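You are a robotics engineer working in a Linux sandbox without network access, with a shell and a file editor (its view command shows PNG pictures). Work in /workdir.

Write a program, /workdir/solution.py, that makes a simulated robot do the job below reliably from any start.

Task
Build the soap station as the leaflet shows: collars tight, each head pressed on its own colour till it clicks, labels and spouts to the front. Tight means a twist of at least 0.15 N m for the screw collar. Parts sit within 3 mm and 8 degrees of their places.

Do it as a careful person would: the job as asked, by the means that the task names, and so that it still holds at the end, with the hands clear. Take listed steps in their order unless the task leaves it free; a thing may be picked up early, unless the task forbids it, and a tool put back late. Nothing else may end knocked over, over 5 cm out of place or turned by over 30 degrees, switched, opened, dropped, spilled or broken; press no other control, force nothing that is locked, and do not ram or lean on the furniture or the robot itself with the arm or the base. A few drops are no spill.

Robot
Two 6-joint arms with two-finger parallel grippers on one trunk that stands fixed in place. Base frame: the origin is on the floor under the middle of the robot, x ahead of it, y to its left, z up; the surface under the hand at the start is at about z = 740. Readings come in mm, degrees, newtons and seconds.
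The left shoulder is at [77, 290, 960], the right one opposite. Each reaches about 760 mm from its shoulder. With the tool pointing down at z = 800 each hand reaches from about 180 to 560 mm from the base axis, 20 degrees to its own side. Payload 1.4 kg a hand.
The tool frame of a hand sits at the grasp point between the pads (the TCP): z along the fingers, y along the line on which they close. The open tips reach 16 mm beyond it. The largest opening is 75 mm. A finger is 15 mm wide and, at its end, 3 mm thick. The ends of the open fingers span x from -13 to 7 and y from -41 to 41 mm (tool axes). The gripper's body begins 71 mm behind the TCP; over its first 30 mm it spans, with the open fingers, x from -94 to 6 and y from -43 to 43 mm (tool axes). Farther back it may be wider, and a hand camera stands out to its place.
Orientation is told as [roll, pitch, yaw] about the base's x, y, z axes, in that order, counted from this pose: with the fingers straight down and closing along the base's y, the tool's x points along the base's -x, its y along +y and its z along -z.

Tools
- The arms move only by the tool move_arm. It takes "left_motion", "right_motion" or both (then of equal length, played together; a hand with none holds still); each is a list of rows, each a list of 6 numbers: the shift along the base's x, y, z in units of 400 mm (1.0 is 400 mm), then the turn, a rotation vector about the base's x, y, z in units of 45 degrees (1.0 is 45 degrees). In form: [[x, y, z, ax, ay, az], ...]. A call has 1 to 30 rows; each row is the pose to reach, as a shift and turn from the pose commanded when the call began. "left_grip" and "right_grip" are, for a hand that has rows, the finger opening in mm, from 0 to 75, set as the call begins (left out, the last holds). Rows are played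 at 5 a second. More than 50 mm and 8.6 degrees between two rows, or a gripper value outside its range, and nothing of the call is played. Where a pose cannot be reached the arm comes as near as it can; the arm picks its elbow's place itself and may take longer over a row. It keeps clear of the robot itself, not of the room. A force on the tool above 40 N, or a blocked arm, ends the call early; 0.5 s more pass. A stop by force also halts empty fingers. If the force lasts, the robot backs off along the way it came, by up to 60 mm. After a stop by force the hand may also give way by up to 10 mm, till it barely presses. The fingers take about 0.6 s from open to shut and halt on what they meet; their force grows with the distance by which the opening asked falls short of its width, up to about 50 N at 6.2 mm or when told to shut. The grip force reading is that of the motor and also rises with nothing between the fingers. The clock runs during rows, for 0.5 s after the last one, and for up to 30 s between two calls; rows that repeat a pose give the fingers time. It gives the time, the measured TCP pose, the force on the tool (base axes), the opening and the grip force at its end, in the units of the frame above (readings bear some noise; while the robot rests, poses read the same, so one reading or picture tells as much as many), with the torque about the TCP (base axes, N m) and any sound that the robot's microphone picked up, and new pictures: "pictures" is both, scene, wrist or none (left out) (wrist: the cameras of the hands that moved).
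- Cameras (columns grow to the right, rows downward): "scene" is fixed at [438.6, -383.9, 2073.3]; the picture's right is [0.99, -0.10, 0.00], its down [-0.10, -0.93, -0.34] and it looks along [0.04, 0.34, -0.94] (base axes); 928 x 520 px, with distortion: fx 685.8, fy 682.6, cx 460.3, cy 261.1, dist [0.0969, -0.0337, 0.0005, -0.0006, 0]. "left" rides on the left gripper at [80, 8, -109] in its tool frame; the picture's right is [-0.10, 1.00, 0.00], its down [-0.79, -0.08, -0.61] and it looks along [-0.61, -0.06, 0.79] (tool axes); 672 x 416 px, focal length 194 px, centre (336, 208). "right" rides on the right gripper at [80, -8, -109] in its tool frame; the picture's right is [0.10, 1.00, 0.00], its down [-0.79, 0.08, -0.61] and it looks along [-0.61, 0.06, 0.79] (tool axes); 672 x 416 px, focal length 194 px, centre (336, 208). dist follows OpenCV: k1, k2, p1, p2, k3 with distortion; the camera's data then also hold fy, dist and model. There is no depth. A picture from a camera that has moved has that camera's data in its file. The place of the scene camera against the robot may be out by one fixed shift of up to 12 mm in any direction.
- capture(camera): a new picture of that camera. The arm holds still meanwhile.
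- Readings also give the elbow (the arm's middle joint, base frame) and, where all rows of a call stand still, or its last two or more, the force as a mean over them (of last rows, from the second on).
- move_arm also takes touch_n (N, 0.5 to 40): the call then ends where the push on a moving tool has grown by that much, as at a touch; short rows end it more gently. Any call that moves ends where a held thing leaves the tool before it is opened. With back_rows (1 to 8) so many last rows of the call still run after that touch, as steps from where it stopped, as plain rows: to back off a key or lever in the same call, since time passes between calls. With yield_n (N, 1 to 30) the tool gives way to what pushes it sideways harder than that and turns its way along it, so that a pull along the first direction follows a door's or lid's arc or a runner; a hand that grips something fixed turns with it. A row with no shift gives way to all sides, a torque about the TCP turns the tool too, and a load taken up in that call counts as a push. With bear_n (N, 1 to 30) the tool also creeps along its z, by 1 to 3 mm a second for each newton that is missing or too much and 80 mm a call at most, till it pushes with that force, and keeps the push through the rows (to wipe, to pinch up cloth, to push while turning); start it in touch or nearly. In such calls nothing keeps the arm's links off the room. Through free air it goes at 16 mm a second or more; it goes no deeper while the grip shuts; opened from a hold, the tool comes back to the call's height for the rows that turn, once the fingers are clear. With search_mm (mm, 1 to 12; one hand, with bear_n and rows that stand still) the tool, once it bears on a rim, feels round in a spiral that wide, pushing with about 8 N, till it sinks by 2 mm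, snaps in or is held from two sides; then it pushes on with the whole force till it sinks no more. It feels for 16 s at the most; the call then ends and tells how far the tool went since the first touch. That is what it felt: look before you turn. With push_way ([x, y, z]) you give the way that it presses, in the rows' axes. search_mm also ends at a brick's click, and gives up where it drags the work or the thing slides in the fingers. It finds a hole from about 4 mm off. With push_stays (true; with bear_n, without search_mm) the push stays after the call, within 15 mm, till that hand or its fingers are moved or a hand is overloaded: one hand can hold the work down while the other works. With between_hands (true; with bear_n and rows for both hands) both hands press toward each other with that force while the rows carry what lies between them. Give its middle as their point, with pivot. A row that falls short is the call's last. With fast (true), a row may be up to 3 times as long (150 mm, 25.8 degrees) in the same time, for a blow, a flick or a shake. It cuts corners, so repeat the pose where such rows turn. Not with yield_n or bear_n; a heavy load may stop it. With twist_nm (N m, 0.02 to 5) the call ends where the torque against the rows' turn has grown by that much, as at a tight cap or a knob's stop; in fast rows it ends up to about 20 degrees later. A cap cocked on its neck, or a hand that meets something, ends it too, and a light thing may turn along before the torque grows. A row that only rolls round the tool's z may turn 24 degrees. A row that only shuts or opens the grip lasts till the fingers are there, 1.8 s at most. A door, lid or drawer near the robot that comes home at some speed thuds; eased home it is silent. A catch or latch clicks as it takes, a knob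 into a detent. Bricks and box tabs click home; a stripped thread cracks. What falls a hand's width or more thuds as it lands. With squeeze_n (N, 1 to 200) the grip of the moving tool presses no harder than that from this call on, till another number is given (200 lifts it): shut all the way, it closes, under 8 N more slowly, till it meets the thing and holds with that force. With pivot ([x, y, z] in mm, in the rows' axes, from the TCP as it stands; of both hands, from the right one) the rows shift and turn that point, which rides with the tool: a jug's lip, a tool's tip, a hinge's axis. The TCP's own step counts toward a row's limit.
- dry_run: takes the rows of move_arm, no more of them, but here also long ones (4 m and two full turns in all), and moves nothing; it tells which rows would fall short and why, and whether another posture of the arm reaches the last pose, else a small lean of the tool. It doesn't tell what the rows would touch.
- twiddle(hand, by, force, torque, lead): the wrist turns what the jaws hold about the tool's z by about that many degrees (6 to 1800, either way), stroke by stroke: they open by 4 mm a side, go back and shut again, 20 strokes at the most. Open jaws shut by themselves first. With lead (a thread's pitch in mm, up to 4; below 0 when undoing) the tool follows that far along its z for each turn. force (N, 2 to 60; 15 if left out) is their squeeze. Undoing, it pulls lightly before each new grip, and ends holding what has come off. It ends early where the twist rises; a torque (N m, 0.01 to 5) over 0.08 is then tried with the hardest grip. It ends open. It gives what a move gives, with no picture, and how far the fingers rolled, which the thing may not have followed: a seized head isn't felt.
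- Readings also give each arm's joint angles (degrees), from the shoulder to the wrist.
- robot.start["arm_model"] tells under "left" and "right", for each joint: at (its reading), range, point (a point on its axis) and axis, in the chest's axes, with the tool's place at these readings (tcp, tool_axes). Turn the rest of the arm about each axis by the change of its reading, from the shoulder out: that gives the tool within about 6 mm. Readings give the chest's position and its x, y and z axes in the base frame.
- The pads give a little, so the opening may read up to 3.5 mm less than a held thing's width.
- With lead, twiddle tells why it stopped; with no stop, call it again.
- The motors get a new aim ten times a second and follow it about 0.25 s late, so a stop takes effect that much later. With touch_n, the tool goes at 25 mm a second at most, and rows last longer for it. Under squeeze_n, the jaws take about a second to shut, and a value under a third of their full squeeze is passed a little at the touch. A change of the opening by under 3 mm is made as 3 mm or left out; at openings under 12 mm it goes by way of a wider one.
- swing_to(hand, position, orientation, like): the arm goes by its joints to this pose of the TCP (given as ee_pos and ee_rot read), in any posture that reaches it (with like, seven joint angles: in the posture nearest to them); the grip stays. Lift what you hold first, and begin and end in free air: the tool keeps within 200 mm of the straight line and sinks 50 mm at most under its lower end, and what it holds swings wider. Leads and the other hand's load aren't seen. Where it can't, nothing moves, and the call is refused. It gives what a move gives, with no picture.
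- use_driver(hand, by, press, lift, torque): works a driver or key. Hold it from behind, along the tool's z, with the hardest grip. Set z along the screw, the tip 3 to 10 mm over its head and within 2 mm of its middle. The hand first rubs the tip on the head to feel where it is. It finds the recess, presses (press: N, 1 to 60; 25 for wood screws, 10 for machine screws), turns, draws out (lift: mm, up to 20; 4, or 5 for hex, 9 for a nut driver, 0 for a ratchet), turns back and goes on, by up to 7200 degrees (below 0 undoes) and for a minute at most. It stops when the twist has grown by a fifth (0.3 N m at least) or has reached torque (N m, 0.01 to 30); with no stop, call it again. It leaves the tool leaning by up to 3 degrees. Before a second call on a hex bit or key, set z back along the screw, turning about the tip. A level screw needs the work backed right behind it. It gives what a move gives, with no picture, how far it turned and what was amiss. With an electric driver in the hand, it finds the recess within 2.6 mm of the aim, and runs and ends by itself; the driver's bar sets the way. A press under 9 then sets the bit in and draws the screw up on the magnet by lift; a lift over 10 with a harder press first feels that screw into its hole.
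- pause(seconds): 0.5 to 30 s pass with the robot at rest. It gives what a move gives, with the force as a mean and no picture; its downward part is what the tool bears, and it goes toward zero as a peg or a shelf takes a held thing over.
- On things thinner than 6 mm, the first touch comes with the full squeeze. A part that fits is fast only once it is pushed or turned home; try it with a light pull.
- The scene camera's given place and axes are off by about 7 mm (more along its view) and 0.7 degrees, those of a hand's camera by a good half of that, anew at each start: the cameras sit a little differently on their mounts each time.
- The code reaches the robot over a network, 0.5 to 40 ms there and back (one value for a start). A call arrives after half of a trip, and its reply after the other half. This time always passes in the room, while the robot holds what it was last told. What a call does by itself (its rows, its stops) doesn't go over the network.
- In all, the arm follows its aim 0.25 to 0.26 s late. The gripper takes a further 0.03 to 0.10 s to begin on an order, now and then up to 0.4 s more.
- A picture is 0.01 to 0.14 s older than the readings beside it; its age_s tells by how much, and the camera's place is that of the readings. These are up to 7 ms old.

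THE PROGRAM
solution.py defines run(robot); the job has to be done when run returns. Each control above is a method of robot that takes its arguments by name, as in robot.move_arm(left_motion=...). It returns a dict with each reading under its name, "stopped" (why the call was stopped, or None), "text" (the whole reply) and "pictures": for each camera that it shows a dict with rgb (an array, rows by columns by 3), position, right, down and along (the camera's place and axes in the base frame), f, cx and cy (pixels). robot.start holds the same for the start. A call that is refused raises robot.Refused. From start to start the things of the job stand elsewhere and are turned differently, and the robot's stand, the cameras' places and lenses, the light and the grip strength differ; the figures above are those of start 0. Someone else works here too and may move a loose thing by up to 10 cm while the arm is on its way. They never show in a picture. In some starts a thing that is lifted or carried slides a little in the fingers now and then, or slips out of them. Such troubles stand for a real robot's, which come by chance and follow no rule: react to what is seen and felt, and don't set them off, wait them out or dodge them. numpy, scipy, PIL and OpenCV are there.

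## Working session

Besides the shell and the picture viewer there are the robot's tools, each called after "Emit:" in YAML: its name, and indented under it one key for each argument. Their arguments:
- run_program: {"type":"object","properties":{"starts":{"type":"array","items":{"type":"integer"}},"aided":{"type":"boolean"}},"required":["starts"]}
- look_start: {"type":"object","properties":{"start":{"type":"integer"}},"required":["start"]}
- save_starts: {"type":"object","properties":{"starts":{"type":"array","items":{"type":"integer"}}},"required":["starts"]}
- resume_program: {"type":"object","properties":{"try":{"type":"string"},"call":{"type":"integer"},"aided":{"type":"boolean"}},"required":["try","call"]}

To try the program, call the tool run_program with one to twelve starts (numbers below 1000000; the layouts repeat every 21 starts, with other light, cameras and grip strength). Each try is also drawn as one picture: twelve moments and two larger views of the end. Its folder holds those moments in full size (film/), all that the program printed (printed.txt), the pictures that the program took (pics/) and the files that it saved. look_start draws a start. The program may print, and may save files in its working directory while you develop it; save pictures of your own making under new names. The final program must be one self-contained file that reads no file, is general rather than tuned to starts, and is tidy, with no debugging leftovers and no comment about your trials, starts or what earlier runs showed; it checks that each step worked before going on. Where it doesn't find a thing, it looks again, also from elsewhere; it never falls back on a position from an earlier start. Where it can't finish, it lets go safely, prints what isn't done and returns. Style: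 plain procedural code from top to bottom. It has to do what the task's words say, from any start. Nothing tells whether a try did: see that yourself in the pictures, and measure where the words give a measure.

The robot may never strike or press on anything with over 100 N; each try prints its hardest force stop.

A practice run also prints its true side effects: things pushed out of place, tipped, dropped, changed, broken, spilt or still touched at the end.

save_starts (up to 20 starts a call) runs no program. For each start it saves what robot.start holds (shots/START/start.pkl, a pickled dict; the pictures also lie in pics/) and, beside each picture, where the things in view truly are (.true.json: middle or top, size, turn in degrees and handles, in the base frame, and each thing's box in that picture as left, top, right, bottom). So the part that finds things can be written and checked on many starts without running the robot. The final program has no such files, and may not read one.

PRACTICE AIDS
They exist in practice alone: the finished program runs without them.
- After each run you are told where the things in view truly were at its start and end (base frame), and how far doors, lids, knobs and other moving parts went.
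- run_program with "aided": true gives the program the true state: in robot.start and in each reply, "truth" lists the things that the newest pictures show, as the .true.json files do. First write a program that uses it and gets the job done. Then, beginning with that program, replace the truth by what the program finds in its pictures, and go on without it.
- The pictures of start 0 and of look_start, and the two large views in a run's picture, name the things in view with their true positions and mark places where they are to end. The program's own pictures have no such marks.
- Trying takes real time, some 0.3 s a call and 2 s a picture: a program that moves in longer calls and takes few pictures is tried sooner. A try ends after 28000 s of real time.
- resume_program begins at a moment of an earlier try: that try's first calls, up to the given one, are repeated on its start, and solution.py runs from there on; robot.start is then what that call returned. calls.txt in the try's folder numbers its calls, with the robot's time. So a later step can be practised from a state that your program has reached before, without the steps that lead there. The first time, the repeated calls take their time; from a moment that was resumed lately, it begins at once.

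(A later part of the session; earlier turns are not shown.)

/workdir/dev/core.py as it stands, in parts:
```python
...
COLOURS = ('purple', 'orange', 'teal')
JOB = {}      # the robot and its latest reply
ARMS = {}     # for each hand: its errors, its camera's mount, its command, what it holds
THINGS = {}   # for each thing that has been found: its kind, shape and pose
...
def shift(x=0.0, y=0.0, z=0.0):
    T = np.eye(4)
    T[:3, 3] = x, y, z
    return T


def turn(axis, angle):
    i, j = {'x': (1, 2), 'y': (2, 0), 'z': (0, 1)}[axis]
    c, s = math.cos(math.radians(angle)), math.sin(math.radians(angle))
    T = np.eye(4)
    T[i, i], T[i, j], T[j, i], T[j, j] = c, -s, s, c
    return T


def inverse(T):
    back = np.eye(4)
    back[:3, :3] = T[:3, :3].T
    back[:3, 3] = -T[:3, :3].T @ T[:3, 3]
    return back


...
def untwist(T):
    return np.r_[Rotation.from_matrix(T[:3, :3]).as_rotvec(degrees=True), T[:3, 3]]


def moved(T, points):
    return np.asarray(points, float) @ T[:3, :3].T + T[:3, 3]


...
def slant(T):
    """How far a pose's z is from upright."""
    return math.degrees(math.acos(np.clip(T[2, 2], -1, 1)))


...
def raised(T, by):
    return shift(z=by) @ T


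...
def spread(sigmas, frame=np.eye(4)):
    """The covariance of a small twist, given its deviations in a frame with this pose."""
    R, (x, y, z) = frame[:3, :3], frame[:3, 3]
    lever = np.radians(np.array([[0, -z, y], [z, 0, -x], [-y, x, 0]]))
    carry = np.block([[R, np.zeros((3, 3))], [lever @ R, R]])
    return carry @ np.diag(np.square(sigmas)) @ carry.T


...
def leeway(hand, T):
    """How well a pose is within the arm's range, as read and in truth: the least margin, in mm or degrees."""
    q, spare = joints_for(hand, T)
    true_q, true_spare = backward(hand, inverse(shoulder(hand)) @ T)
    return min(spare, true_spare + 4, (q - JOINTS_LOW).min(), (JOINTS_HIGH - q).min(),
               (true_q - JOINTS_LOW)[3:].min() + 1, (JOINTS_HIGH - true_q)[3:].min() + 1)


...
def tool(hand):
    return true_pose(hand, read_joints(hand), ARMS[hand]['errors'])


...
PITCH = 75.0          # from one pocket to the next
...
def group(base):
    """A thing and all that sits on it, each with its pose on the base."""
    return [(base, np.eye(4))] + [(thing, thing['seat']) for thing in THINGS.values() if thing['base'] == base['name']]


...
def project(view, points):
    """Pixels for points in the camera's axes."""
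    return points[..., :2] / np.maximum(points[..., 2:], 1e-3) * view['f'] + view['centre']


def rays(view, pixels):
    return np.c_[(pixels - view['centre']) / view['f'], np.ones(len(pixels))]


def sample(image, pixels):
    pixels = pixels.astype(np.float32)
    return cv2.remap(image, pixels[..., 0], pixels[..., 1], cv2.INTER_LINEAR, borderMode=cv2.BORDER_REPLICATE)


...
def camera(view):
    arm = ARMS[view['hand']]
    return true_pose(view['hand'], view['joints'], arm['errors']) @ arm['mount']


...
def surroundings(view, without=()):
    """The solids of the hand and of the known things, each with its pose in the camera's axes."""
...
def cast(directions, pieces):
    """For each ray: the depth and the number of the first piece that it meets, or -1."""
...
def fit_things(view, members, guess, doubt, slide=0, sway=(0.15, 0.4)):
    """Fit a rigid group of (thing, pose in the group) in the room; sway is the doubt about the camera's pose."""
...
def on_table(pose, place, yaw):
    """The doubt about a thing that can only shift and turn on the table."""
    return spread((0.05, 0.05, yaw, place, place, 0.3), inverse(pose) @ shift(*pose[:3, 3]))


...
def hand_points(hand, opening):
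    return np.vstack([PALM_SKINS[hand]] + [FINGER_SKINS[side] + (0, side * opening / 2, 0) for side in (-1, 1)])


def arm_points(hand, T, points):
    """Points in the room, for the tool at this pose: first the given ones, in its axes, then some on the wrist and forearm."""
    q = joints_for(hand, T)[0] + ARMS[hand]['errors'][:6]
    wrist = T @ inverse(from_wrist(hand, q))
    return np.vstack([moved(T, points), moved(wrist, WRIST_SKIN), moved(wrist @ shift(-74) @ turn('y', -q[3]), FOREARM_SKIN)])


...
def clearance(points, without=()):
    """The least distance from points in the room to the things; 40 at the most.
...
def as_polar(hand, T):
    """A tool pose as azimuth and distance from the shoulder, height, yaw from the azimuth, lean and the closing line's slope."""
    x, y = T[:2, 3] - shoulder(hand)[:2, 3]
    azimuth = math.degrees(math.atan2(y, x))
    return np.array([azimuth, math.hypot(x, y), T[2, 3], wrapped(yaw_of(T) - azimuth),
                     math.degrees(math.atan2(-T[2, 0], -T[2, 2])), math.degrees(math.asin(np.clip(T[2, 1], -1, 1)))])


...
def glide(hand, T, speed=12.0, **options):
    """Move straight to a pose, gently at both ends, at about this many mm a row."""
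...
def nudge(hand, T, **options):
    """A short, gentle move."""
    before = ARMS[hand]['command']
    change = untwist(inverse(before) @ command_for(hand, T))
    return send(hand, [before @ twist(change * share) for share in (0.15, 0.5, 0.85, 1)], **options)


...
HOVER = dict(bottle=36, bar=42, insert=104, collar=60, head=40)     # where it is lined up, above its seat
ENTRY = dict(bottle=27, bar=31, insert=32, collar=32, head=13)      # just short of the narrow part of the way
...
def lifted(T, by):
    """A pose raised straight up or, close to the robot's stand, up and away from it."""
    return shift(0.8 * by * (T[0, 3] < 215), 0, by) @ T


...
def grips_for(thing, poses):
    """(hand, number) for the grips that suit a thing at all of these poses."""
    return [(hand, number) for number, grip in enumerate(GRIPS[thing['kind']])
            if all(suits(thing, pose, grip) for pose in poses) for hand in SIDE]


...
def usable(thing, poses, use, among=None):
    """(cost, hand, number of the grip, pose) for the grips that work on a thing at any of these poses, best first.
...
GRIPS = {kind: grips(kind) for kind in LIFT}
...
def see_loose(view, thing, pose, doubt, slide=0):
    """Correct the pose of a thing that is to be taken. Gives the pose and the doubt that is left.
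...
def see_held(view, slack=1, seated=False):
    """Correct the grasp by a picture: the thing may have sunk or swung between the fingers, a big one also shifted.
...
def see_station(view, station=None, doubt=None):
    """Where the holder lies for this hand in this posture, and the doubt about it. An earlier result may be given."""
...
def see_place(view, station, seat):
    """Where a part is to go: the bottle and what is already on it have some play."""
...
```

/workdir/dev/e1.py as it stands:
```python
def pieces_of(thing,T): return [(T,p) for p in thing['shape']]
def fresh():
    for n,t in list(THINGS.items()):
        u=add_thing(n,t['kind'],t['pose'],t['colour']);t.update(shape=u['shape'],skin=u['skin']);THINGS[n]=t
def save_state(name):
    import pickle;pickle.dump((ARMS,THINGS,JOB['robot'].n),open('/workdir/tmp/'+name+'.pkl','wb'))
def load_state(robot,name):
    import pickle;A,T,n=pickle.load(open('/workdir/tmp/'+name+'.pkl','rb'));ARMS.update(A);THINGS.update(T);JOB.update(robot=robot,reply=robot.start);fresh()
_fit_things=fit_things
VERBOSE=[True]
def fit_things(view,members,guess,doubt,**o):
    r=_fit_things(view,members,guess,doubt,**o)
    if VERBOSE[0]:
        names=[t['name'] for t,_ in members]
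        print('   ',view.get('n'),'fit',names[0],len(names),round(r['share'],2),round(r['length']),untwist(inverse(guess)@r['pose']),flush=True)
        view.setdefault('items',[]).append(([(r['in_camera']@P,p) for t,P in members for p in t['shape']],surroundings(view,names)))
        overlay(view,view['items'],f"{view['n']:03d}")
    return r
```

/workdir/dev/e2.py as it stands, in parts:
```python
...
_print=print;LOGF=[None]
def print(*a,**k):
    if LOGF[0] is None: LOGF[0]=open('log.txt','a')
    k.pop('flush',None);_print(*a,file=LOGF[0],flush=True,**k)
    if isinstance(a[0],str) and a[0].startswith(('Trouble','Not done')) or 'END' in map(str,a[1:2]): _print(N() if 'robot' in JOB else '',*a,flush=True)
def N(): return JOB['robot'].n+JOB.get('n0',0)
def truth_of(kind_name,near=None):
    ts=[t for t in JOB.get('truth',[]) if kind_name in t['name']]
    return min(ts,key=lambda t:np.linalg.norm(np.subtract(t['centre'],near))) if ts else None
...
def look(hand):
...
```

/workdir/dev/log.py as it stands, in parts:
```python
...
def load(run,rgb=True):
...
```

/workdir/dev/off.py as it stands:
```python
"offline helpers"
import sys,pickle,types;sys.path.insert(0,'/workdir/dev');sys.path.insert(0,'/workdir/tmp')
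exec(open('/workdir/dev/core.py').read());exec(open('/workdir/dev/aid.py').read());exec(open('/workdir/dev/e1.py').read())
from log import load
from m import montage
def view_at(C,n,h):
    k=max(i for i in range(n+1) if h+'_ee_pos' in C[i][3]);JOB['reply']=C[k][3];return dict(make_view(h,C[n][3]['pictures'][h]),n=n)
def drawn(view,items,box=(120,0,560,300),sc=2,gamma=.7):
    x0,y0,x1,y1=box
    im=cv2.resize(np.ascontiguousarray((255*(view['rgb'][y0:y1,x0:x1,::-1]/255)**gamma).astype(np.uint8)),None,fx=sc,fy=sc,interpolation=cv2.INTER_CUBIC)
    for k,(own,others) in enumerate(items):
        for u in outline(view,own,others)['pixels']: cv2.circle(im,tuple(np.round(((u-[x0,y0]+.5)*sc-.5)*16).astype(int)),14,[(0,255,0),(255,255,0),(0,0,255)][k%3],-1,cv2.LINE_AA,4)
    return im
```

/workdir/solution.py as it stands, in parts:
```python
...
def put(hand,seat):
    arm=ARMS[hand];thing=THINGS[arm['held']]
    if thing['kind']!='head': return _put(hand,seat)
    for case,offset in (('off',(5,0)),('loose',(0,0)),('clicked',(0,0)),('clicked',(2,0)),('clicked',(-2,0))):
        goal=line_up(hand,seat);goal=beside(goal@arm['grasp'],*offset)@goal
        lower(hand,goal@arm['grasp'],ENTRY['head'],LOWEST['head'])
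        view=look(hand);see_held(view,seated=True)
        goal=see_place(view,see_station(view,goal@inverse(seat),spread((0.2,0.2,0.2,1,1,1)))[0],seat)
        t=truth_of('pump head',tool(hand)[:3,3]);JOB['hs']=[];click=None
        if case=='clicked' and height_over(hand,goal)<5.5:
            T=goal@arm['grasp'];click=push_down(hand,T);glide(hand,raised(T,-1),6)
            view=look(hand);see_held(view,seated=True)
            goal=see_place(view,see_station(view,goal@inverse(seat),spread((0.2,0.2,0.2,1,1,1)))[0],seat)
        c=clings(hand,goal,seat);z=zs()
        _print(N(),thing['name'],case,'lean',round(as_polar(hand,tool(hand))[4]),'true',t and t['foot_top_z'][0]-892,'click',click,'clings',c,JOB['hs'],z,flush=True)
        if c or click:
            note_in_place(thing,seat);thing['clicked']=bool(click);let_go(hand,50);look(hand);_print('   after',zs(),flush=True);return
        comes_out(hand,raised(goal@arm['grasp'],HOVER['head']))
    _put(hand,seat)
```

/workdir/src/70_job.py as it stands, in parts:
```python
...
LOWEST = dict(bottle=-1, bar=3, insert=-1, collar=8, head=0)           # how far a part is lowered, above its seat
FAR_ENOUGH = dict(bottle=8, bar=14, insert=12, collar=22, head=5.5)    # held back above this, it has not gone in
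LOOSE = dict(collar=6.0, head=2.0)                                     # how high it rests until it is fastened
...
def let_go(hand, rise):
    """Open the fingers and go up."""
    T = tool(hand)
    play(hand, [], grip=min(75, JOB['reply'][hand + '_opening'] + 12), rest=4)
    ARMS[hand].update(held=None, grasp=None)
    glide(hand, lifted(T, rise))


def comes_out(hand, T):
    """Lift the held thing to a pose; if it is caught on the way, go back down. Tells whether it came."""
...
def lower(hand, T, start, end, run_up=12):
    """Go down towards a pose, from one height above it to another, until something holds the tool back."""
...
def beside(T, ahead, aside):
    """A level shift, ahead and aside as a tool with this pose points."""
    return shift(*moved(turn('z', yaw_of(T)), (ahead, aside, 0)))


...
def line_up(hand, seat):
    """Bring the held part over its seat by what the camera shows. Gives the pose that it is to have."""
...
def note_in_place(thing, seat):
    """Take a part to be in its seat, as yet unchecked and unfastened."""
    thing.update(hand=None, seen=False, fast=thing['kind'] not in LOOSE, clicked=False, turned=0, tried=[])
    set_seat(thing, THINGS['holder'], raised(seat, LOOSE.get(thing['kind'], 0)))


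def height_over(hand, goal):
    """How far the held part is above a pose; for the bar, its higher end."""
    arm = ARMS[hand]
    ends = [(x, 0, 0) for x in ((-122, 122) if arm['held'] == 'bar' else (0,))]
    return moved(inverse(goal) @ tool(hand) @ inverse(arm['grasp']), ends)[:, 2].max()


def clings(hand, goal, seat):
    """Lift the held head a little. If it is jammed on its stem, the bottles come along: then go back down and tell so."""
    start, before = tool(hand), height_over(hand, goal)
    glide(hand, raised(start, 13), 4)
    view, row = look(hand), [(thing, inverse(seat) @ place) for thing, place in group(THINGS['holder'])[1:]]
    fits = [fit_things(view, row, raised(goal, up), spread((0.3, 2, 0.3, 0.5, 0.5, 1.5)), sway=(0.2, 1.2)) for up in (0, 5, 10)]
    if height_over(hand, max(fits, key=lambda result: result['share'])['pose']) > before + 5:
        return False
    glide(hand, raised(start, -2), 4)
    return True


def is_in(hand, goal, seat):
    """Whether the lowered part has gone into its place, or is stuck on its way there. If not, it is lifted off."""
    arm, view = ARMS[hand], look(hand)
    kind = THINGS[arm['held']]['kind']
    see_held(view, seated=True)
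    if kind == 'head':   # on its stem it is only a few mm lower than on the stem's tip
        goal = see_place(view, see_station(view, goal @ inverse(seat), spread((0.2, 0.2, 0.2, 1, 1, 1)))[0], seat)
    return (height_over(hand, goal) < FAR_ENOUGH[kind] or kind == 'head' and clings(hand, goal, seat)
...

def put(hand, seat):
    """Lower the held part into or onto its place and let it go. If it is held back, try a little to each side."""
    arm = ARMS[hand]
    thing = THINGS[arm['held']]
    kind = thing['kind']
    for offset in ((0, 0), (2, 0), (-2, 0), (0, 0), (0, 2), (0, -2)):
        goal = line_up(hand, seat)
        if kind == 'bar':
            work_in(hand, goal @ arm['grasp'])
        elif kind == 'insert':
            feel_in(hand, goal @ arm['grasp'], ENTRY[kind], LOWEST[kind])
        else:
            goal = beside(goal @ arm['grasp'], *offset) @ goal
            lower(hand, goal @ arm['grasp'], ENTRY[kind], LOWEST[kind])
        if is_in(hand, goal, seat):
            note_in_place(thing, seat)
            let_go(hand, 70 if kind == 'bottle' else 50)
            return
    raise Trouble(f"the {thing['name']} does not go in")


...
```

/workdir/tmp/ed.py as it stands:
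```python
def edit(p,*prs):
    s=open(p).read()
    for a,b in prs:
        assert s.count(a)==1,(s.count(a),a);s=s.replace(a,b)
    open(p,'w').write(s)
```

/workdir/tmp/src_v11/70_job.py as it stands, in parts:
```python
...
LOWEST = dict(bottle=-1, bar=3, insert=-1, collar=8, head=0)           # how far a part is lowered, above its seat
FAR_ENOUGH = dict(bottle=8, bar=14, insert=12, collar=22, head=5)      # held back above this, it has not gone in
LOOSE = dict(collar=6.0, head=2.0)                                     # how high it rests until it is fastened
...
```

View /workdir/tmp/a.png

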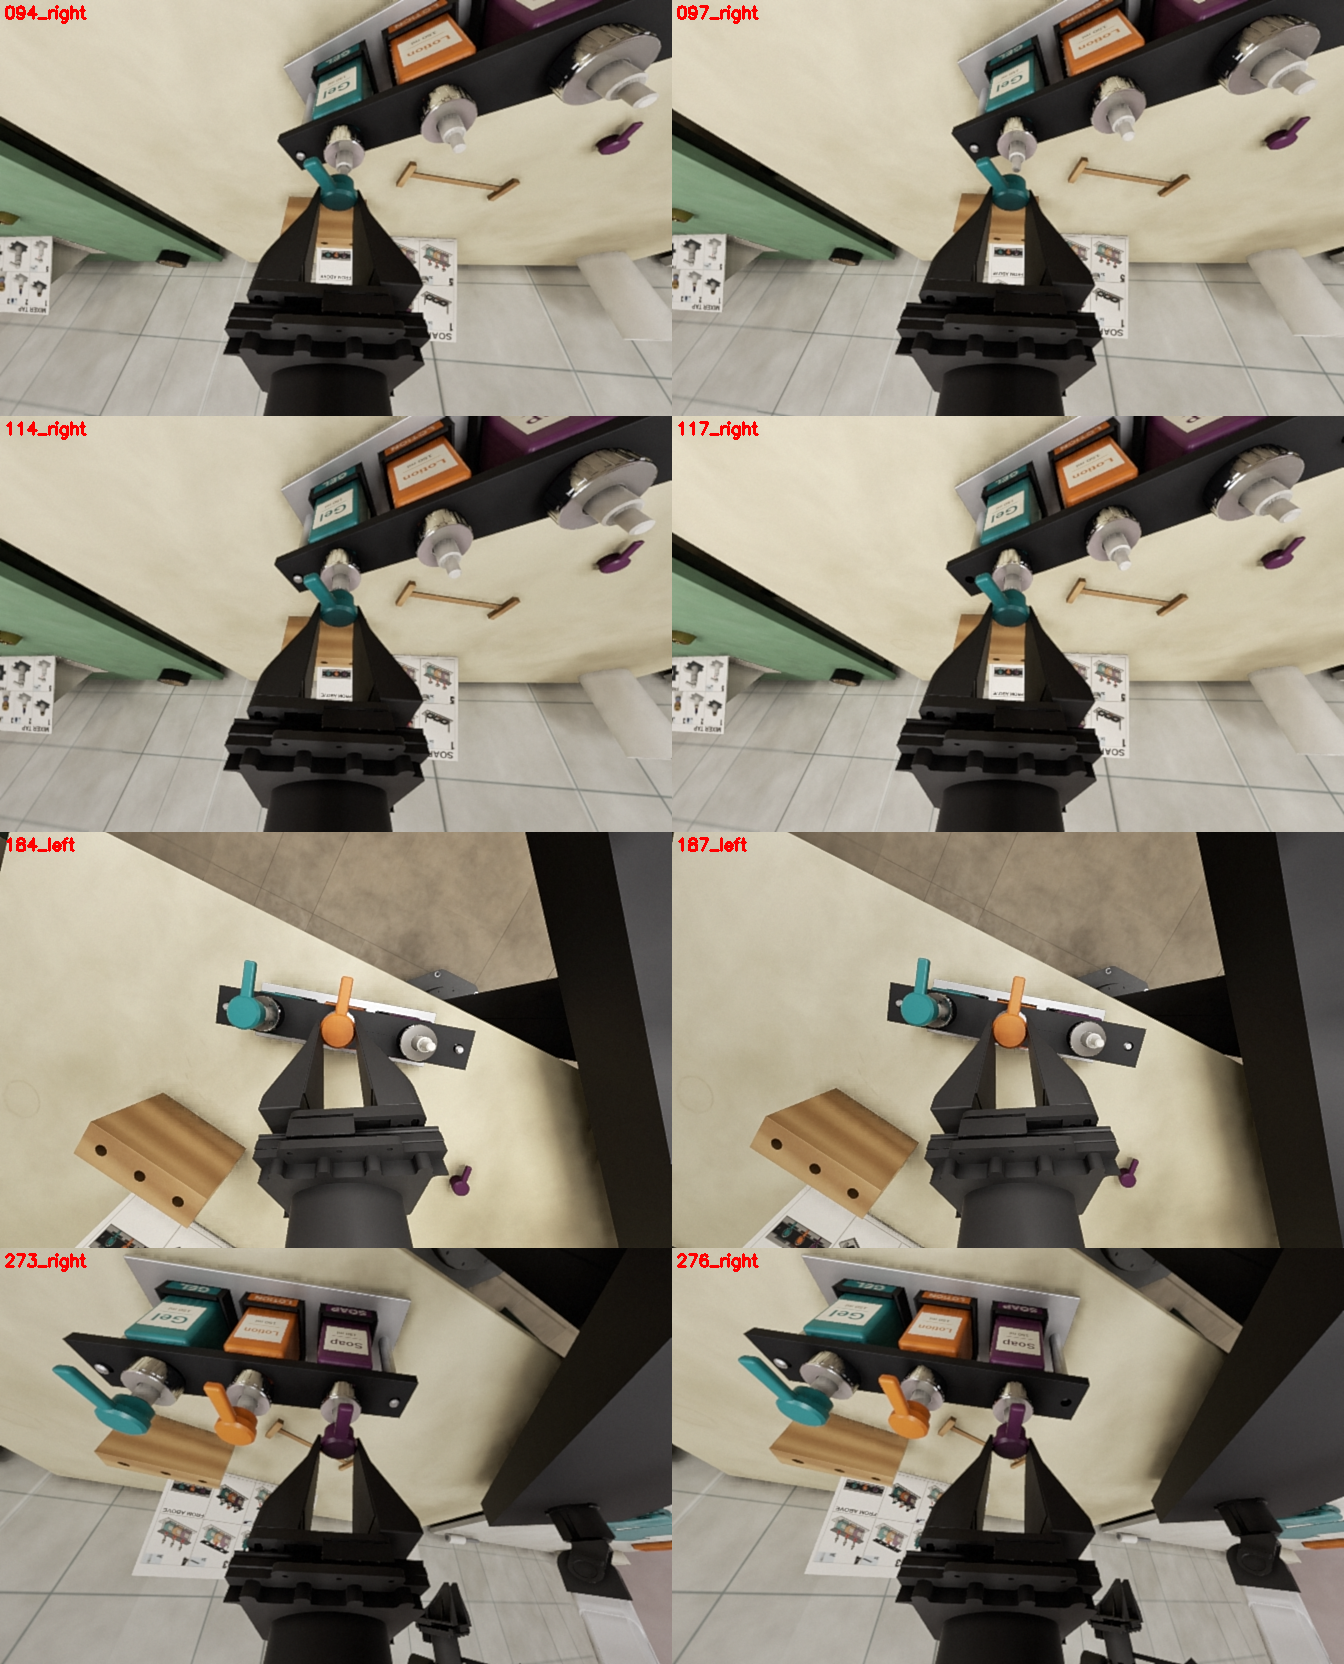

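```bash
cd /workdir && cat > tmp/cl.py <<'EOF'
exec(open('/workdir/dev/off.py').read());VERBOSE[0]=False
import glob,re
def pairs(run):
    "(before view, after view, goal, seat, stuck) for each clings test of a dev run"
    L=open(run+'/log.txt').read().split('\n');C=load(run);off=int(os.path.basename(sorted(glob.glob(run+'/state_*.pkl'))[0])[6:10]) if C[0][3]['time_s']>1 else 0
    for i,l in enumerate(L):
        m=re.match(r'(\d+) take (\w+) (\w+ head) w27',l)
        if not m: continue
        n,hand,name=int(m.group(1)),m.group(2),m.group(3)
        end=next((int(x.split()[0]) for x in L[i+1:] if re.match(r'\d+ (let_go|state|set_down)',x)),None)
        sts=[s for s in sorted(glob.glob(run+'/state_*.pkl')) if int(s[-8:-4])<=n]
        A,T,_,_=pickle.load(open(sts[-1],'rb'));ARMS.clear();ARMS.update(A);THINGS.clear();THINGS.update(T);fresh()
        head=THINGS[name];arm=ARMS[hand];pose=head['pose'];doubt=on_table(pose,4,3)+spread((0,0,0,1,1,2))
        x=dict(zip(COLOURS,(-75,0,75)))[head['colour']];seat=shift(x,0,152);goal=None;first=True;before=None
        def zb(k): return next(t['centre'][2] for t in C[k][3]['truth'] if 'locking' in t['name'])
        for k in range(n-off+1,end-off+1):
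            if C[k][1]!='capture': continue
            v=view_at(C,k,hand)
            if v['opening']>33:
                pose,doubt=see_loose(v,head,pose,doubt,slide=12 if first else 0);first=False;g=inverse(pose)@tool(hand);continue
            if not arm['held']:
                g=g@shift(y=(inverse(g)@np.array([0,0,14,1.]))[1]);arm.update(held=name,grasp=g);head['hand']=hand;v=view_at(C,k,hand)
            hp=tool(hand)@inverse(arm['grasp']);rel=moved(inverse(THINGS['holder']['pose']@seat),hp[:3,3])
            if np.hypot(*rel[:2])>25: see_held(v);continue
            if before is not None and k-before[0]<5 and 3<tool(hand)[2,3]-before[2]<18:
                if zb(before[0])<850: yield f'{run[5:8]}/{k+off}',before[1],v,goal,seat,tool(hand)[2,3]-before[2],zb(k)>849
                before=None;continue
            low=rel[2]<25;see_held(v,seated=low)
            if not low: st,db=see_station(v);goal=see_place(v,st,seat);before=None
            else: goal=see_place(v,see_station(v,goal@inverse(seat),spread((0.2,0.2,0.2,1,1,1)))[0],seat);before=(k,v,tool(hand)[2,3])
def local(view,goal,seat,rise):
    row=[(t,inverse(seat)@p) for t,p in group(THINGS['holder'])[1:] if t['kind']=='bar' or abs(p[0,3]-seat[0,3])<10]
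    gs=[goal]+[raised(goal,rise)@shift(z=-45)@turn('y',-math.degrees(k*rise*seat[0,3]/75/200))@shift(z=45) for k in (1,)]
    rs=[fit_things(view,row,g,spread((0.3,1,0.3,0.5,0.5,0.5)),sway=(0.2,1.2)) for g in gs]
    return [(round(r['share'],2),round(float((inverse(goal)@r['pose'])[2,3]),1)) for r in rs]
def photo(v0,v1,goal,seat):
    st=goal@inverse(seat);own=[(inverse(camera(v0))@st@p,pc) for t,p in group(THINGS['holder'])[1:] if t['kind']=='bar' or abs(p[0,3]-seat[0,3])<10 for pc in t['shape']]
    c=project(v0,moved(inverse(camera(v0))@goal,(0,0,-30)));px=c+np.mgrid[-45:46,-45:46].reshape(2,-1).T
    d,hit=cast(rays(v0,px),own+surroundings(v0,[t['name'] for t,_ in group(THINGS['holder'])]))
    ok=(hit>=0)&(hit<len(own));P=moved(camera(v0),rays(v0,px[ok])*d[ok,None]);keep=np.linalg.norm(P-moved(goal,(0,0,-30)),axis=1)<40;P,px=P[keep],px[ok][keep]
    a=sample(v0['tones'],px[None]);return [round(float(np.abs(a-sample(v1['tones'],q[None])).mean()),3) for q in (px,project(v1,moved(inverse(camera(v1)),P)))],len(px)
if __name__=='__main__':
  for run in sys.argv[1:]:
    for nm,v0,v1,goal,seat,rise,stuck in pairs(run): print(nm,'STUCK' if stuck else 'free ',round(rise,1),local(v1,goal,seat,rise),photo(v0,v1,goal,seat))
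EOF
python tmp/cl.py runs/067_start231
```

```text
067/822 free  10.8 [(0.54, 0.6), (0.55, 2.6)] ([0.074, 0.025], 4675)
067/842 STUCK 12.0 [(0.38, 6.9), (0.44, 13.3)] ([0.015, 0.088], 4424)
067/912 STUCK 6.1 [(0.8, 5.3), (0.81, 5.7)] ([0.029, 0.04], 1011)
067/981 free  11.7 [(0.56, 2.4), (0.59, 4.2)] ([0.069, 0.019], 4637)
067/1001 STUCK 10.4 [(0.21, 2.2), (0.55, 12.8)] ([0.008, 0.072], 4461)
```

```bash
cd /workdir && cat > tmp/e.py <<'EOF'
exec(open('tmp/ed.py').read())
s=open('src/70_job.py').read()
a,b=s.index('def height_over('),s.index('def put(hand, seat):')
s=s[:a]+'''def clings(view, goal):
    """Lift the held head a little. If it sticks on its stem, what is below it stays put in the picture: then go back down."""
    hand, start = view['hand'], tool(view['hand'])
    pixels = project(view, moved(inverse(camera(view)) @ goal, (0, 0, -30))) + np.mgrid[-45:46, -45:46].reshape(2, -1).T
    depth = np.minimum(cast(rays(view, pixels), surroundings(view))[0], 1e4)
    points = moved(camera(view), rays(view, pixels) * depth[:, None])
    x, y, z = moved(inverse(goal), points).T
    below = (np.hypot(x, y) < 35) & (z < -3) & (z > -70)
    for up in (8, 11, 14, 17):
        nudge(hand, raised(start, up))
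        if tool(hand)[2, 3] > start[2, 3] + 7:
            break
    after = look(hand)
    stuck, free = (np.abs(sample(after['tones'], there[None, below]) - sample(view['tones'], pixels[None, below])).mean()
                   for there in (pixels, project(after, moved(inverse(camera(after)), points))))
    if stuck < free:
        glide(hand, raised(start, -2), 4)
    return stuck < free


def is_in(hand, goal, seat):
    """Whether the lowered part has gone into its place, or is stuck on its way there. If not, it is lifted off."""
    arm, view = ARMS[hand], look(hand)
    kind = THINGS[arm['held']]['kind']
    see_held(view, seated=True)
    if kind == 'head':   # on its stem it is only a few mm lower than on the stem's tip
        goal = see_place(view, see_station(view, goal @ inverse(seat), spread((0.2, 0.2, 0.2, 1, 1, 1)))[0], seat)
    ends = [(x, 0, 0) for x in ((-122, 122) if kind == 'bar' else (0,))]
    height = moved(inverse(goal) @ tool(hand) @ inverse(arm['grasp']), ends)[:, 2].max()
    return (height < FAR_ENOUGH[kind] or kind == 'head' and clings(view, goal)
            or not comes_out(hand, raised(goal @ arm['grasp'], HOVER[kind])))


'''+s[b:]
s=s.replace("collar=22, head=5.5)    # held","collar=22, head=5)      # held")
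open('src/70_job.py','w').write(s)
EOF
python tmp/e.py; cat > dev/x4.py <<'EOF'
# dev only: exercise clings() on heads that are off and loose on their stems
_put=put
def zs(): return [t['centre'][2] for t in JOB.get('truth',[]) if 'bottle' in t['name'] or 'locking' in t['name']]
def put(hand,seat):
    arm=ARMS[hand];thing=THINGS[arm['held']]
    if thing['kind']!='head': return _put(hand,seat)
    for offset in ((0,7),(-7,0),(4,0),(0,0),(2,0),(-2,0)):
        goal=line_up(hand,seat);goal=beside(goal@arm['grasp'],*offset)@goal
        lower(hand,goal@arm['grasp'],ENTRY['head'],LOWEST['head'])
        view=look(hand);see_held(view,seated=True)
        goal=see_place(view,see_station(view,goal@inverse(seat),spread((0.2,0.2,0.2,1,1,1)))[0],seat)
        t=truth_of('pump head',tool(hand)[:3,3]);h=(inverse(goal)@tool(hand)@inverse(arm['grasp']))[2,3]
        c=clings(view,goal);z=zs()
        _print(N(),thing['name'],'lean',round(as_polar(hand,tool(hand))[4]),'true',t and t['foot_top_z'][0]-892,'est',round(h,1),'clings',c,z,flush=True)
        if c:
            note_in_place(thing,seat);let_go(hand,50);look(hand);_print('   after',zs(),flush=True);return
        comes_out(hand,raised(goal@arm['grasp'],HOVER['head']))
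    _put(hand,seat)
EOF
python build.py dev/aid.py dev/e1.py dev/e2.py dev/x4.py; cat tmp/resume.json
```

```text
{"try":"runs/045_start231","call":725}
```

Emit:
resume_program:
  try: "runs/045_start231"
  call: 725
  aided: true

```text
start 231: the program ran to its end; ended at 1757 s after 437 calls; force stops 0; side effects: none; picture: runs/068_start231/film.png
truly, at the start (base frame, mm): soap station holder middle [449.0, -71.0, 799.0], turned -24.0 degrees; locking bar middle [515.0, 106.0, 757.0], turned -63.0 degrees; soap bottle middle [257.0, 40.0, 799.0], turned 91.0 degrees; pump insert middle [710.0, 16.0, 808.0], turned -53.0 degrees; lotion bottle middle [513.0, 379.0, 799.0], turned 16.0 degrees; pump insert middle [746.0, -32.0, 808.0], turned -53.0 degrees; gel bottle middle [370.0, 293.0, 799.0], turned -35.0 degrees; pump insert middle [782.0, -80.0, 808.0], turned -53.0 degrees; screw collar middle [618.0, -55.0, 749.0], turned -68.0 degrees; pump head middle [327.0, 171.0, 749.0], turned -34.0 degrees; screw collar middle [588.0, -227.0, 749.0], turned -47.0 degrees; pump head middle [197.0, 196.0, 749.0], turned -69.0 degrees; screw collar middle [676.0, -220.0, 749.0], turned 29.0 degrees; pump head middle [181.0, 409.0, 749.0], turned 135.0 degrees; bar rest middle [515.0, 106.0, 746.0], turned -63.0 degrees
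truly, at the end (base frame, mm): soap station holder middle [435.0, -134.0, 799.0], turned -29.0 degrees; locking bar middle [435.0, -134.0, 848.0], turned -29.0 degrees; soap bottle middle [368.0, -98.0, 811.0], turned -29.0 degrees; pump insert middle [501.0, -169.0, 838.0], turned -84.0 degrees; lotion bottle middle [434.0, -134.0, 811.0], turned -29.0 degrees; pump insert middle [433.0, -134.0, 838.0], turned -20.0 degrees; gel bottle middle [501.0, -170.0, 811.0], turned -29.0 degrees; pump insert middle [368.0, -98.0, 838.0], turned -78.0 degrees; screw collar middle [501.0, -170.0, 867.0], turned -85.0 degrees; pump head middle [362.0, -109.0, 901.0], turned -29.0 degrees; screw collar middle [434.0, -134.0, 867.0], turned -36.0 degrees; pump head middle [352.0, -153.0, 749.0], turned 54.0 degrees; screw collar middle [368.0, -98.0, 867.0], turned 20.0 degrees; pump head middle [495.0, -181.0, 901.0], turned -29.0 degrees; kitchen roll middle [410.0, 834.0, 855.0], turned -45.0 degrees
822 teal head lean 21 true 9.0 est 8.6 clings False [848.0, 811.0, 811.0, 811.0]
843 teal head lean 21 true 10.0 est 7.7 clings False [848.0, 811.0, 811.0, 811.0]
865 teal head lean 20 true 4.0 est 2.4 clings True [852.0, 811.0, 811.0, 817.0]
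   after [848.0, 811.0, 811.0, 811.0]
935 orange head lean -30 true 10.0 est 7.8 clings True [848.0, 811.0, 811.0, 811.0]
   after [848.0, 811.0, 811.0, 811.0]
954 Trouble: the orange head does not sit right
1025 Trouble: no head for the orange pocket can be brought
1026 Trouble: no head for the orange pocket can be brought
1026 Trouble: no head for the orange pocket can be brought
1061 purple head lean 21 true 9.0 est 8.0 clings False [848.0, 811.0, 811.0, 811.0]
1083 purple head lean 20 true 10.0 est 7.7 clings False [848.0, 811.0, 811.0, 811.0]
1105 purple head lean 20 true 10.0 est 7.6 clings False [848.0, 811.0, 811.0, 811.0]
1128 purple head lean 20 true 4.0 est 1.8 clings True [854.0, 821.0, 814.0, 811.0]
   after [848.0, 811.0, 811.0, 811.0]
1159 Trouble: no head for the orange pocket can be brought
1159 Trouble: no head for the orange pocket can be brought
1159 Trouble: no head for the orange pocket can be brought
1159 Trouble: no head for the orange pocket can be brought
1161 Not done: the head for the orange pocket could not be fitted, and the steps after it are left
1162 1162 END 1757 s; fitted 12
```

```bash
cd /workdir; sed -i 's/if before is not None and k-before\[0\]<5/if before is not None and k-before[0]<9/' tmp/cl.py; python tmp/cl.py runs/068_start231; sed -n 130,269p src/60_plan.py; ls runs/068_start231 | grep state | tr '\n' ' '
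```

```text
068/822 free  7.2 [(0.53, 1.4), (0.56, 3.1)] ([0.065, 0.021], 4416)
068/843 free  7.5 [(0.56, 1.1), (0.58, 2.5)] ([0.066, 0.021], 3924)
068/864 STUCK 7.5 [(0.5, 6.5), (0.52, 7.9)] ([0.007, 0.067], 4437)
068/934 free  8.8 [(0.75, -0.4), (0.72, 0.6)] ([0.022, 0.026], 942)
068/1061 free  9.8 [(0.56, 1.7), (0.56, 3.1)] ([0.063, 0.02], 4568)
068/1083 free  8.2 [(0.63, 1.2), (0.64, 2.2)] ([0.058, 0.019], 4061)
068/1105 free  8.3 [(0.61, 0.6), (0.61, 1.7)] ([0.049, 0.016], 4645)
068/1127 STUCK 10.6 [(0.49, 8.3), (0.55, 11.7)] ([0.01, 0.064], 4463)
        grip = GRIPS[thing['kind']][number]
        T = pose @ grip['pose' if use == 'take' else 'held']
        key = hand, grip['width'], (np.round(T, 3) + 0.0).tobytes()
        if key not in costs:
            costs[key] = grip_cost(hand, thing, pose, grip, use) + 4 * sum(
                hand == other and np.linalg.norm(untwist(inverse(T) @ tried)[:3]) < 25 for other, tried in thing['tried'])
        if costs[key] < math.inf:
            found.append((costs[key] + grip['cost'] / 2, hand, number, pose))
    return sorted(found, key=lambda item: item[0])


def carries(thing, takes, puts):
    """The plans that join a way of taking a thing to a way of putting it, best first."""
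    ends = {}
    for cost, hand, number, goal in puts:
        ends.setdefault((hand, number), []).append((cost, goal))
    plans = [dict(cost=cost + more + np.linalg.norm(untwist(inverse(start) @ goal)[:3]) / 400, hand=hand, number=number,
                  grip=GRIPS[thing['kind']][number], start=start, goal=goal)
             for cost, hand, number, start in takes for more, goal in ends.get((hand, number), ())]
    return sorted(plans, key=lambda plan: plan['cost'])


def can_approach(hand, thing, T, opening):
    """Whether there is a way to a tool pose on a thing. Near the robot's own body, the robot is asked."""
    way = route(hand, tool(hand), lifted(T, LIFT[thing['kind']]), opening)
    near = gap_to(moved(T, hand_points(hand, opening)), np.eye(4), BULK['stand']) < 60
    return way is not None and not (near and meets_body(hand, way + [T]))


def has_way(thing, plan):
    hand, kind, grip = plan['hand'], thing['kind'], plan['grip']
    T = plan['start'] @ grip['pose']
    if not can_approach(hand, thing, T, grip['opening']):
        return False
    thing['hand'] = hand
    way = route(hand, lifted(T, LIFT[kind]), raised(plan['goal'] @ grip['held'], HOVER[kind]),
                grip['width'], moved(inverse(grip['held']), thing['skin']), kind in ('bottle', 'bar'))
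    thing['hand'] = None
    return way is not None


def first_with_way(thing, plans):
    """The first of these plans that can be carried out, trying each tool pose once and only so many."""
    failed = []
    for plan in plans:
        T = plan['start'] @ plan['grip']['pose']
        if len(failed) < 12 and not any(np.allclose(T, other, atol=0.01) for other in failed):
            if has_way(thing, plan):
                return plan
            failed.append(T)
    return None


def free_spots(thing, rest):
    """For each of a few places where a thing can be set down to rest in this way, the poses that it may have there.

    They lie among the other things, and so on the table. The bar is laid on the bottles' necks, between its holes.
    """
    if thing['kind'] == 'bar':
        return [[THINGS['holder']['pose'] @ shift(x, 0, FLOOR + NECK_TOP) @ turn('z', yaw)
                 for x in (-PITCH / 2, PITCH / 2) for yaw in (0, 180)]]
    known = np.array([other['last'][:2, 3] for other in THINGS.values() if other['kind'] not in ('stand', 'leaflet')])
    sides = ConvexHull(np.vstack([known, JOB['places']])).equations
    spots = []
    for x, y in itertools.product(range(260, 640, 20), range(-440, 441, 20)):
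        if (sides @ (x, y, 1)).max() < 10:
            room = min(gap_to(np.array([(x, y, TABLE + z) for z in (5, 110)]), other['pose'], BULK[other['kind']])
                       for other in THINGS.values() if other is not thing and other['pose'] is not None)
            spots.append((min(room, 110) - abs(math.hypot(x - 60, abs(y) - 300) - 380) / 8, x, y))
    chosen = []
    for _, x, y in sorted(spots, reverse=True):
        if all(math.dist((x, y), other) > 90 for other in chosen):
            chosen.append((x, y))
    return [[pose for pose in (shift(x, y, TABLE) @ turn('z', yaw) @ rest for yaw in range(0, 360, 30))
             if clearance(moved(pose, thing['skin']), [thing['name']]) > 15] for x, y in chosen[:6]]


def plan_relay(thing, takes, puts, rest):
    """The best plan for setting a thing down such that it can then be carried to its goal, or None."""
    best, fitting = None, set(grips_for(thing, [rest]))
    puts = [option for option in puts if option[1:3] in fitting]
    for poses in free_spots(thing, rest):
        retakes, leaves = usable(thing, poses, 'take', best_grips(puts)), usable(thing, poses, 'leave', best_grips(takes))
        onward = {id(plan['start']): plan['cost'] for plan in carries(thing, retakes, puts)[::-1]}
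        plans = [dict(plan, cost=plan['cost'] + onward[id(plan['goal'])], relay=True)
                 for plan in carries(thing, takes, leaves) if id(plan['goal']) in onward]
        plan = first_with_way(thing, sorted(plans, key=lambda plan: plan['cost']))
        if plan and (best is None or plan['cost'] < best['cost']):
            best = plan
        if best and best['cost'] < takes[0][0] + puts[0][0] + 6:
            break
    return best


def plan_righting(thing):
    """How to give a thing a quarter turn towards upright, or else to bring it to where that can be done."""
    pose, rests, puts = thing['pose'], RESTS[thing['kind']], []
    starts = goals_like(thing, pose) if slant(pose) > 135 else [pose]
    for rest in rests:
        if abs(slant(pose) - slant(rest) - 90) < 45:
            puts += usable(thing, sum(free_spots(thing, rest), []), 'leave', grips_for(thing, [pose, rest]))
    puts.sort(key=lambda option: option[0])
    plan = first_with_way(thing, carries(thing, usable(thing, starts, 'take', best_grips(puts)), puts))
    if plan is None and puts:
        alike = [rest @ turn('z', yaw) for rest in rests for yaw in range(0, 360, SYMMETRY.get(thing['kind'], 360))]
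        return plan_relay(thing, usable(thing, [pose], 'take'), puts, max(alike, key=lambda rest: rest[2, :3] @ pose[2, :3]))
    return plan and dict(plan, relay=True)


def plan_carry(thing, goal):
    """How to bring a thing to its goal: straight there or, where that is awkward, first to a better place."""
    if thing['kind'] in ('bottle', 'collar', 'head') and slant(thing['pose']) > 45:
        return plan_righting(thing)
    takes, puts = usable(thing, [thing['pose']], 'take'), usable(thing, goals_like(thing, goal), 'fit')
    if not takes or not puts:
        return None
    plan = first_with_way(thing, carries(thing, takes, puts))
    needed = plan is None or front_in_doubt(thing)
    if needed or (plan['cost'] > takes[0][0] + puts[0][0] + 15 and thing['base'] is None):
        relay = plan_relay(thing, takes, puts, RESTS[thing['kind']][0])
        if relay and (needed or relay['cost'] + 8 < plan['cost']):
            return relay
    return plan


def plan_clearing(thing):
    """A collar or head that stands close by a thing and the plan for setting it aside, or None."""
    points = moved(thing['pose'], thing['skin'])
    gaps = {other['name']: gap_to(points, other['pose'], BULK[other['kind']]) for other in on_the_table()
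            if other is not thing and other['kind'] in ('collar', 'head') and slant(other['pose']) < 45}
    for other in (THINGS[name] for name in sorted(gaps, key=gaps.get) if gaps[name] < 40):
        takes = usable(other, [other['pose']], 'take')
        spots = [pose for pose in sum(free_spots(other, shift()), []) if apart(pose, other['pose']) > 60]
        plan = first_with_way(other, carries(other, takes, usable(other, spots, 'leave', best_grips(takes))))
        if plan:
            return other, dict(plan, relay=True)
    return None


GRIPS = {kind: grips(kind) for kind in LIFT}
state_0725.pkl state_0730.pkl state_0732.pkl state_0734.pkl state_0736.pkl state_0738.pkl state_0740.pkl state_0742.pkl state_0744.pkl state_0746.pkl state_0748.pkl state_0785.pkl state_0869.pkl state_0871.pkl state_0895.pkl state_0898.pkl state_0939.pkl state_0954.pkl state_1026.pkl state_1132.pkl state_1134.pkl state_1155.pkl state_1157.pkl state_1159.pkl state_1161.pkl 
```

```bash
cd /workdir && cat > tmp/e.py <<'EOF'
exec(open('tmp/ed.py').read())
s=open('src/70_job.py').read()
a,b=s.index('def clings('),s.index('def is_in(')
s=s[:a]+'''def clings(hand, goal, seat):
    """Lift the held head a little. If it is on its stem, the bottle and the bar come along: then go back down."""
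    start = tool(hand)
    for up in (8, 11, 14, 17):
        nudge(hand, raised(start, up))
        if tool(hand)[2, 3] > start[2, 3] + 7:
            break
    view, rise = look(hand), tool(hand)[2, 3] - start[2, 3]
    below = [(thing, inverse(seat) @ place) for thing, place in group(THINGS['holder'])[1:]
             if thing['kind'] == 'bar' or abs(place[0, 3] - seat[0, 3]) < 10]
    tipped = raised(goal, rise) @ shift(z=-45) @ turn('y', -0.3 * rise * seat[0, 3] / PITCH) @ shift(z=45)
    fits = [fit_things(view, below, guess, spread((0.3, 1, 0.3, 0.5, 0.5, 0.5)), sway=(0.2, 1.2)) for guess in (goal, tipped)]
    if max(fits, key=lambda result: result['share'])['pose'][2, 3] < goal[2, 3] + 0.68 * rise:
        return False
    glide(hand, raised(start, -2), 4)
    return True


'''+s[b:]
s=s.replace("clings(view, goal)","clings(hand, goal, seat)")
open('src/70_job.py','w').write(s)
edit('dev/x4.py',('clings(view,goal)','clings(hand,goal,seat)'))
EOF
python tmp/e.py; python build.py dev/aid.py dev/e1.py dev/e2.py dev/x4.py; cat tmp/pl.py | head -30; cat > tmp/h68.py <<'EOF'
exec(open('/workdir/dev/off.py').read());VERBOSE[0]=False
run='runs/068_start231';C=load(run,False);A,T,_,P=pickle.load(open(run+'/state_1026.pkl','rb'));ARMS.update(A);THINGS.update(T);fresh()
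k=max(i for i in range(1026-725+1) if 'left_ee_pos' in C[i][3]);JOB.update(reply=C[k][3],places=P);meets_body=lambda *a:False
th=THINGS['orange head'];H=THINGS['holder']['pose'];print(th['pose'].round(2),untwist(inverse(H)@th['pose']),slant(th['pose']))
print('takes',usable(th,[th['pose']],'take')[:3])
rows=[]
for hand,n in grips_for(th,[th['pose']]):
    g=GRIPS['head'][n];T=th['pose']@g['pose'];lw=min(leeway(hand,T),leeway(hand,lifted(T,35)))
    if lw>0.5:
        pts=arm_points(hand,T,hand_points(hand,g['opening']));rows.append((round(clearance(pts,[th['name']]),1),round(lw),hand,n,as_polar(hand,T).round()))
for r in sorted(rows,key=lambda r:-r[0])[:12]: print(r)
print(len(rows))
EOF
python tmp/h68.py
```

```text
exec(open('/workdir/tmp/sv.py').read())
def setup(s):
    st=pickle.load(open(f'/workdir/shots/{s}/start.pkl','rb'));begin(types.SimpleNamespace(start=st))
    ts=[]
    for t in lay.things(s)+(lay.things(s+21) if s+21<40 else [])+[t for r in RUNS if int(r.split('start')[1])%21==s for t in load(r,False)[0][3]['truth']]:
        if not any(u['name']==t['name'] and np.linalg.norm(np.subtract(u['centre'],t['centre']))<8 for u in ts): ts.append(t)
    from_truth(ts);globals()['meets_body']=lambda h,p:False
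    for t in THINGS.values(): t['votes']=np.array([9.,0,0,0])
    P=[THINGS[f'insert {i}']['pose'] for i in (1,2,3) if f'insert {i}' in THINGS]
    if 'block' not in THINGS:
        d=max((a[:2,3]-b[:2,3] for a in P for b in P),key=np.linalg.norm);add_thing('block','block',shift(*np.mean([p[:2,3] for p in P],0),740)@turn('z',math.degrees(math.atan2(d[1],d[0]))))
    add_thing('rest','rest',upright(THINGS['bar']['pose'],TABLE));JOB['places']=[t['pose'][:2,3] for t in THINGS.values() if t['kind']!='stand']+[(THINGS['holder']['pose'][:2,3]+st[h+'_ee_pos'][:2])/2 for h in SIDE]
    L={0:(776,190,-52),2:(792,52,-80),3:(756,-124,-84),5:(776,92,-88),7:(772,40,-96),9:(724,-48,-88),14:(784,228,-100),16:(696,-272,-92),17:(784,172,-84),18:(706,212,-44),19:(680,276,-40)}
    if s in L: add_thing('leaflet','leaflet',shift(*L[s][:2],740)@turn('z',L[s][2]))
if __name__=='__main__':
  for s in (range(int(sys.argv[1]),21,2) if len(sys.argv)<3 else map(int,sys.argv[2:])):
    setup(s)
    for h in SIDE: set_errors(h,np.array(dict(p=[0,0,1.4,5.5,0,0,0,-1,0,30,0,-5,0,0,0,0,0,-4],m=[0,0,-1.1,-3.3,0,0,0,0,0,-17,0,-5,0,0,0,0,0,-4],z=[0]*18)[os.environ.get('E','z')],float))
    H=THINGS['holder'];t0=time.time();out=''
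    order=sorted(range(3),key=lambda i:-np.linalg.norm(moved(H['pose'],((i-1)*PITCH,0,0))[:2]))
    steps=[(COLOURS[i]+' bottle',i) for i in order]+[('bar',1)]+[(f'{k} {n+1}',i) for k in('insert','collar') for n,i in enumerate(order)]+[(COLOURS[i]+' head',i) for i in order]
    for name,i in steps:
        if name not in THINGS: out+=' ?';continue
        th=THINGS[name];seat=shift((i-1)*PITCH,0,SEATS[th['kind']])
        for k in range(3):
            p=plan_carry(th,H['pose']@seat)
            if p is None: out+=f' {name}:NONE';break
            a=as_polar(p["hand"],p["goal"]@p["grip"]["held"])
            out+=f" {th['kind'][:2]}{p['hand'][0].upper()}{'*RELAY' if p.get('relay') else ''}{'n' if p['grip']['width']==24 else ''}:{p['cost']:.0f}/{a[4]:.0f}"+(f"t{a[5]:.0f}" if abs(a[5])>1 else "")+(f"s{p[chr(103)+chr(114)+chr(105)+chr(112)][chr(115)+chr(107)+chr(101)+chr(119)]}" if p["grip"]["skew"] else "")
            if not p.get('relay'): seat=inverse(H['pose'])@p['goal'];break
[[   0.2    0.6   -0.8  371.3]
 [  -0.2   -0.8   -0.6 -157.1]
 [  -1.     0.3    0.   753.3]
 [   0.     0.     0.     1. ]] [ 89.1  44.2 -74.6 -46.5 -50.2  13.3] 90.0
takes []
(np.float64(-2.0), 22, 'right', 411, array([ 26., 319., 761.,  13.,  40.,  -0.]))
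(np.float64(-2.2), 14, 'right', 413, array([ 26., 317., 760.,  13.,  50.,  -0.]))
(np.float64(-8.5), 32, 'right', 409, array([ 26., 320., 761.,  13.,  30.,  -0.]))
(np.float64(-16.5), 42, 'right', 407, array([ 26., 322., 762.,  13.,  20.,  -0.]))
(np.float64(-21.9), 48, 'right', 404, array([ 26., 325., 760.,  13.,  -0.,  -0.]))
(np.float64(-21.9), 54, 'right', 405, array([ 26., 324., 761.,  13.,  10.,  -0.]))
(np.float64(-22.2), 6, 'right', 410, array([ 26., 331., 761.,  12., -30.,  -0.]))
(np.float64(-22.4), 34, 'right', 406, array([ 26., 327., 761.,  12., -10.,  -0.]))
(np.float64(-22.5), 21, 'right', 408, array([ 26., 329., 761.,  12., -20.,  -0.]))
9
```

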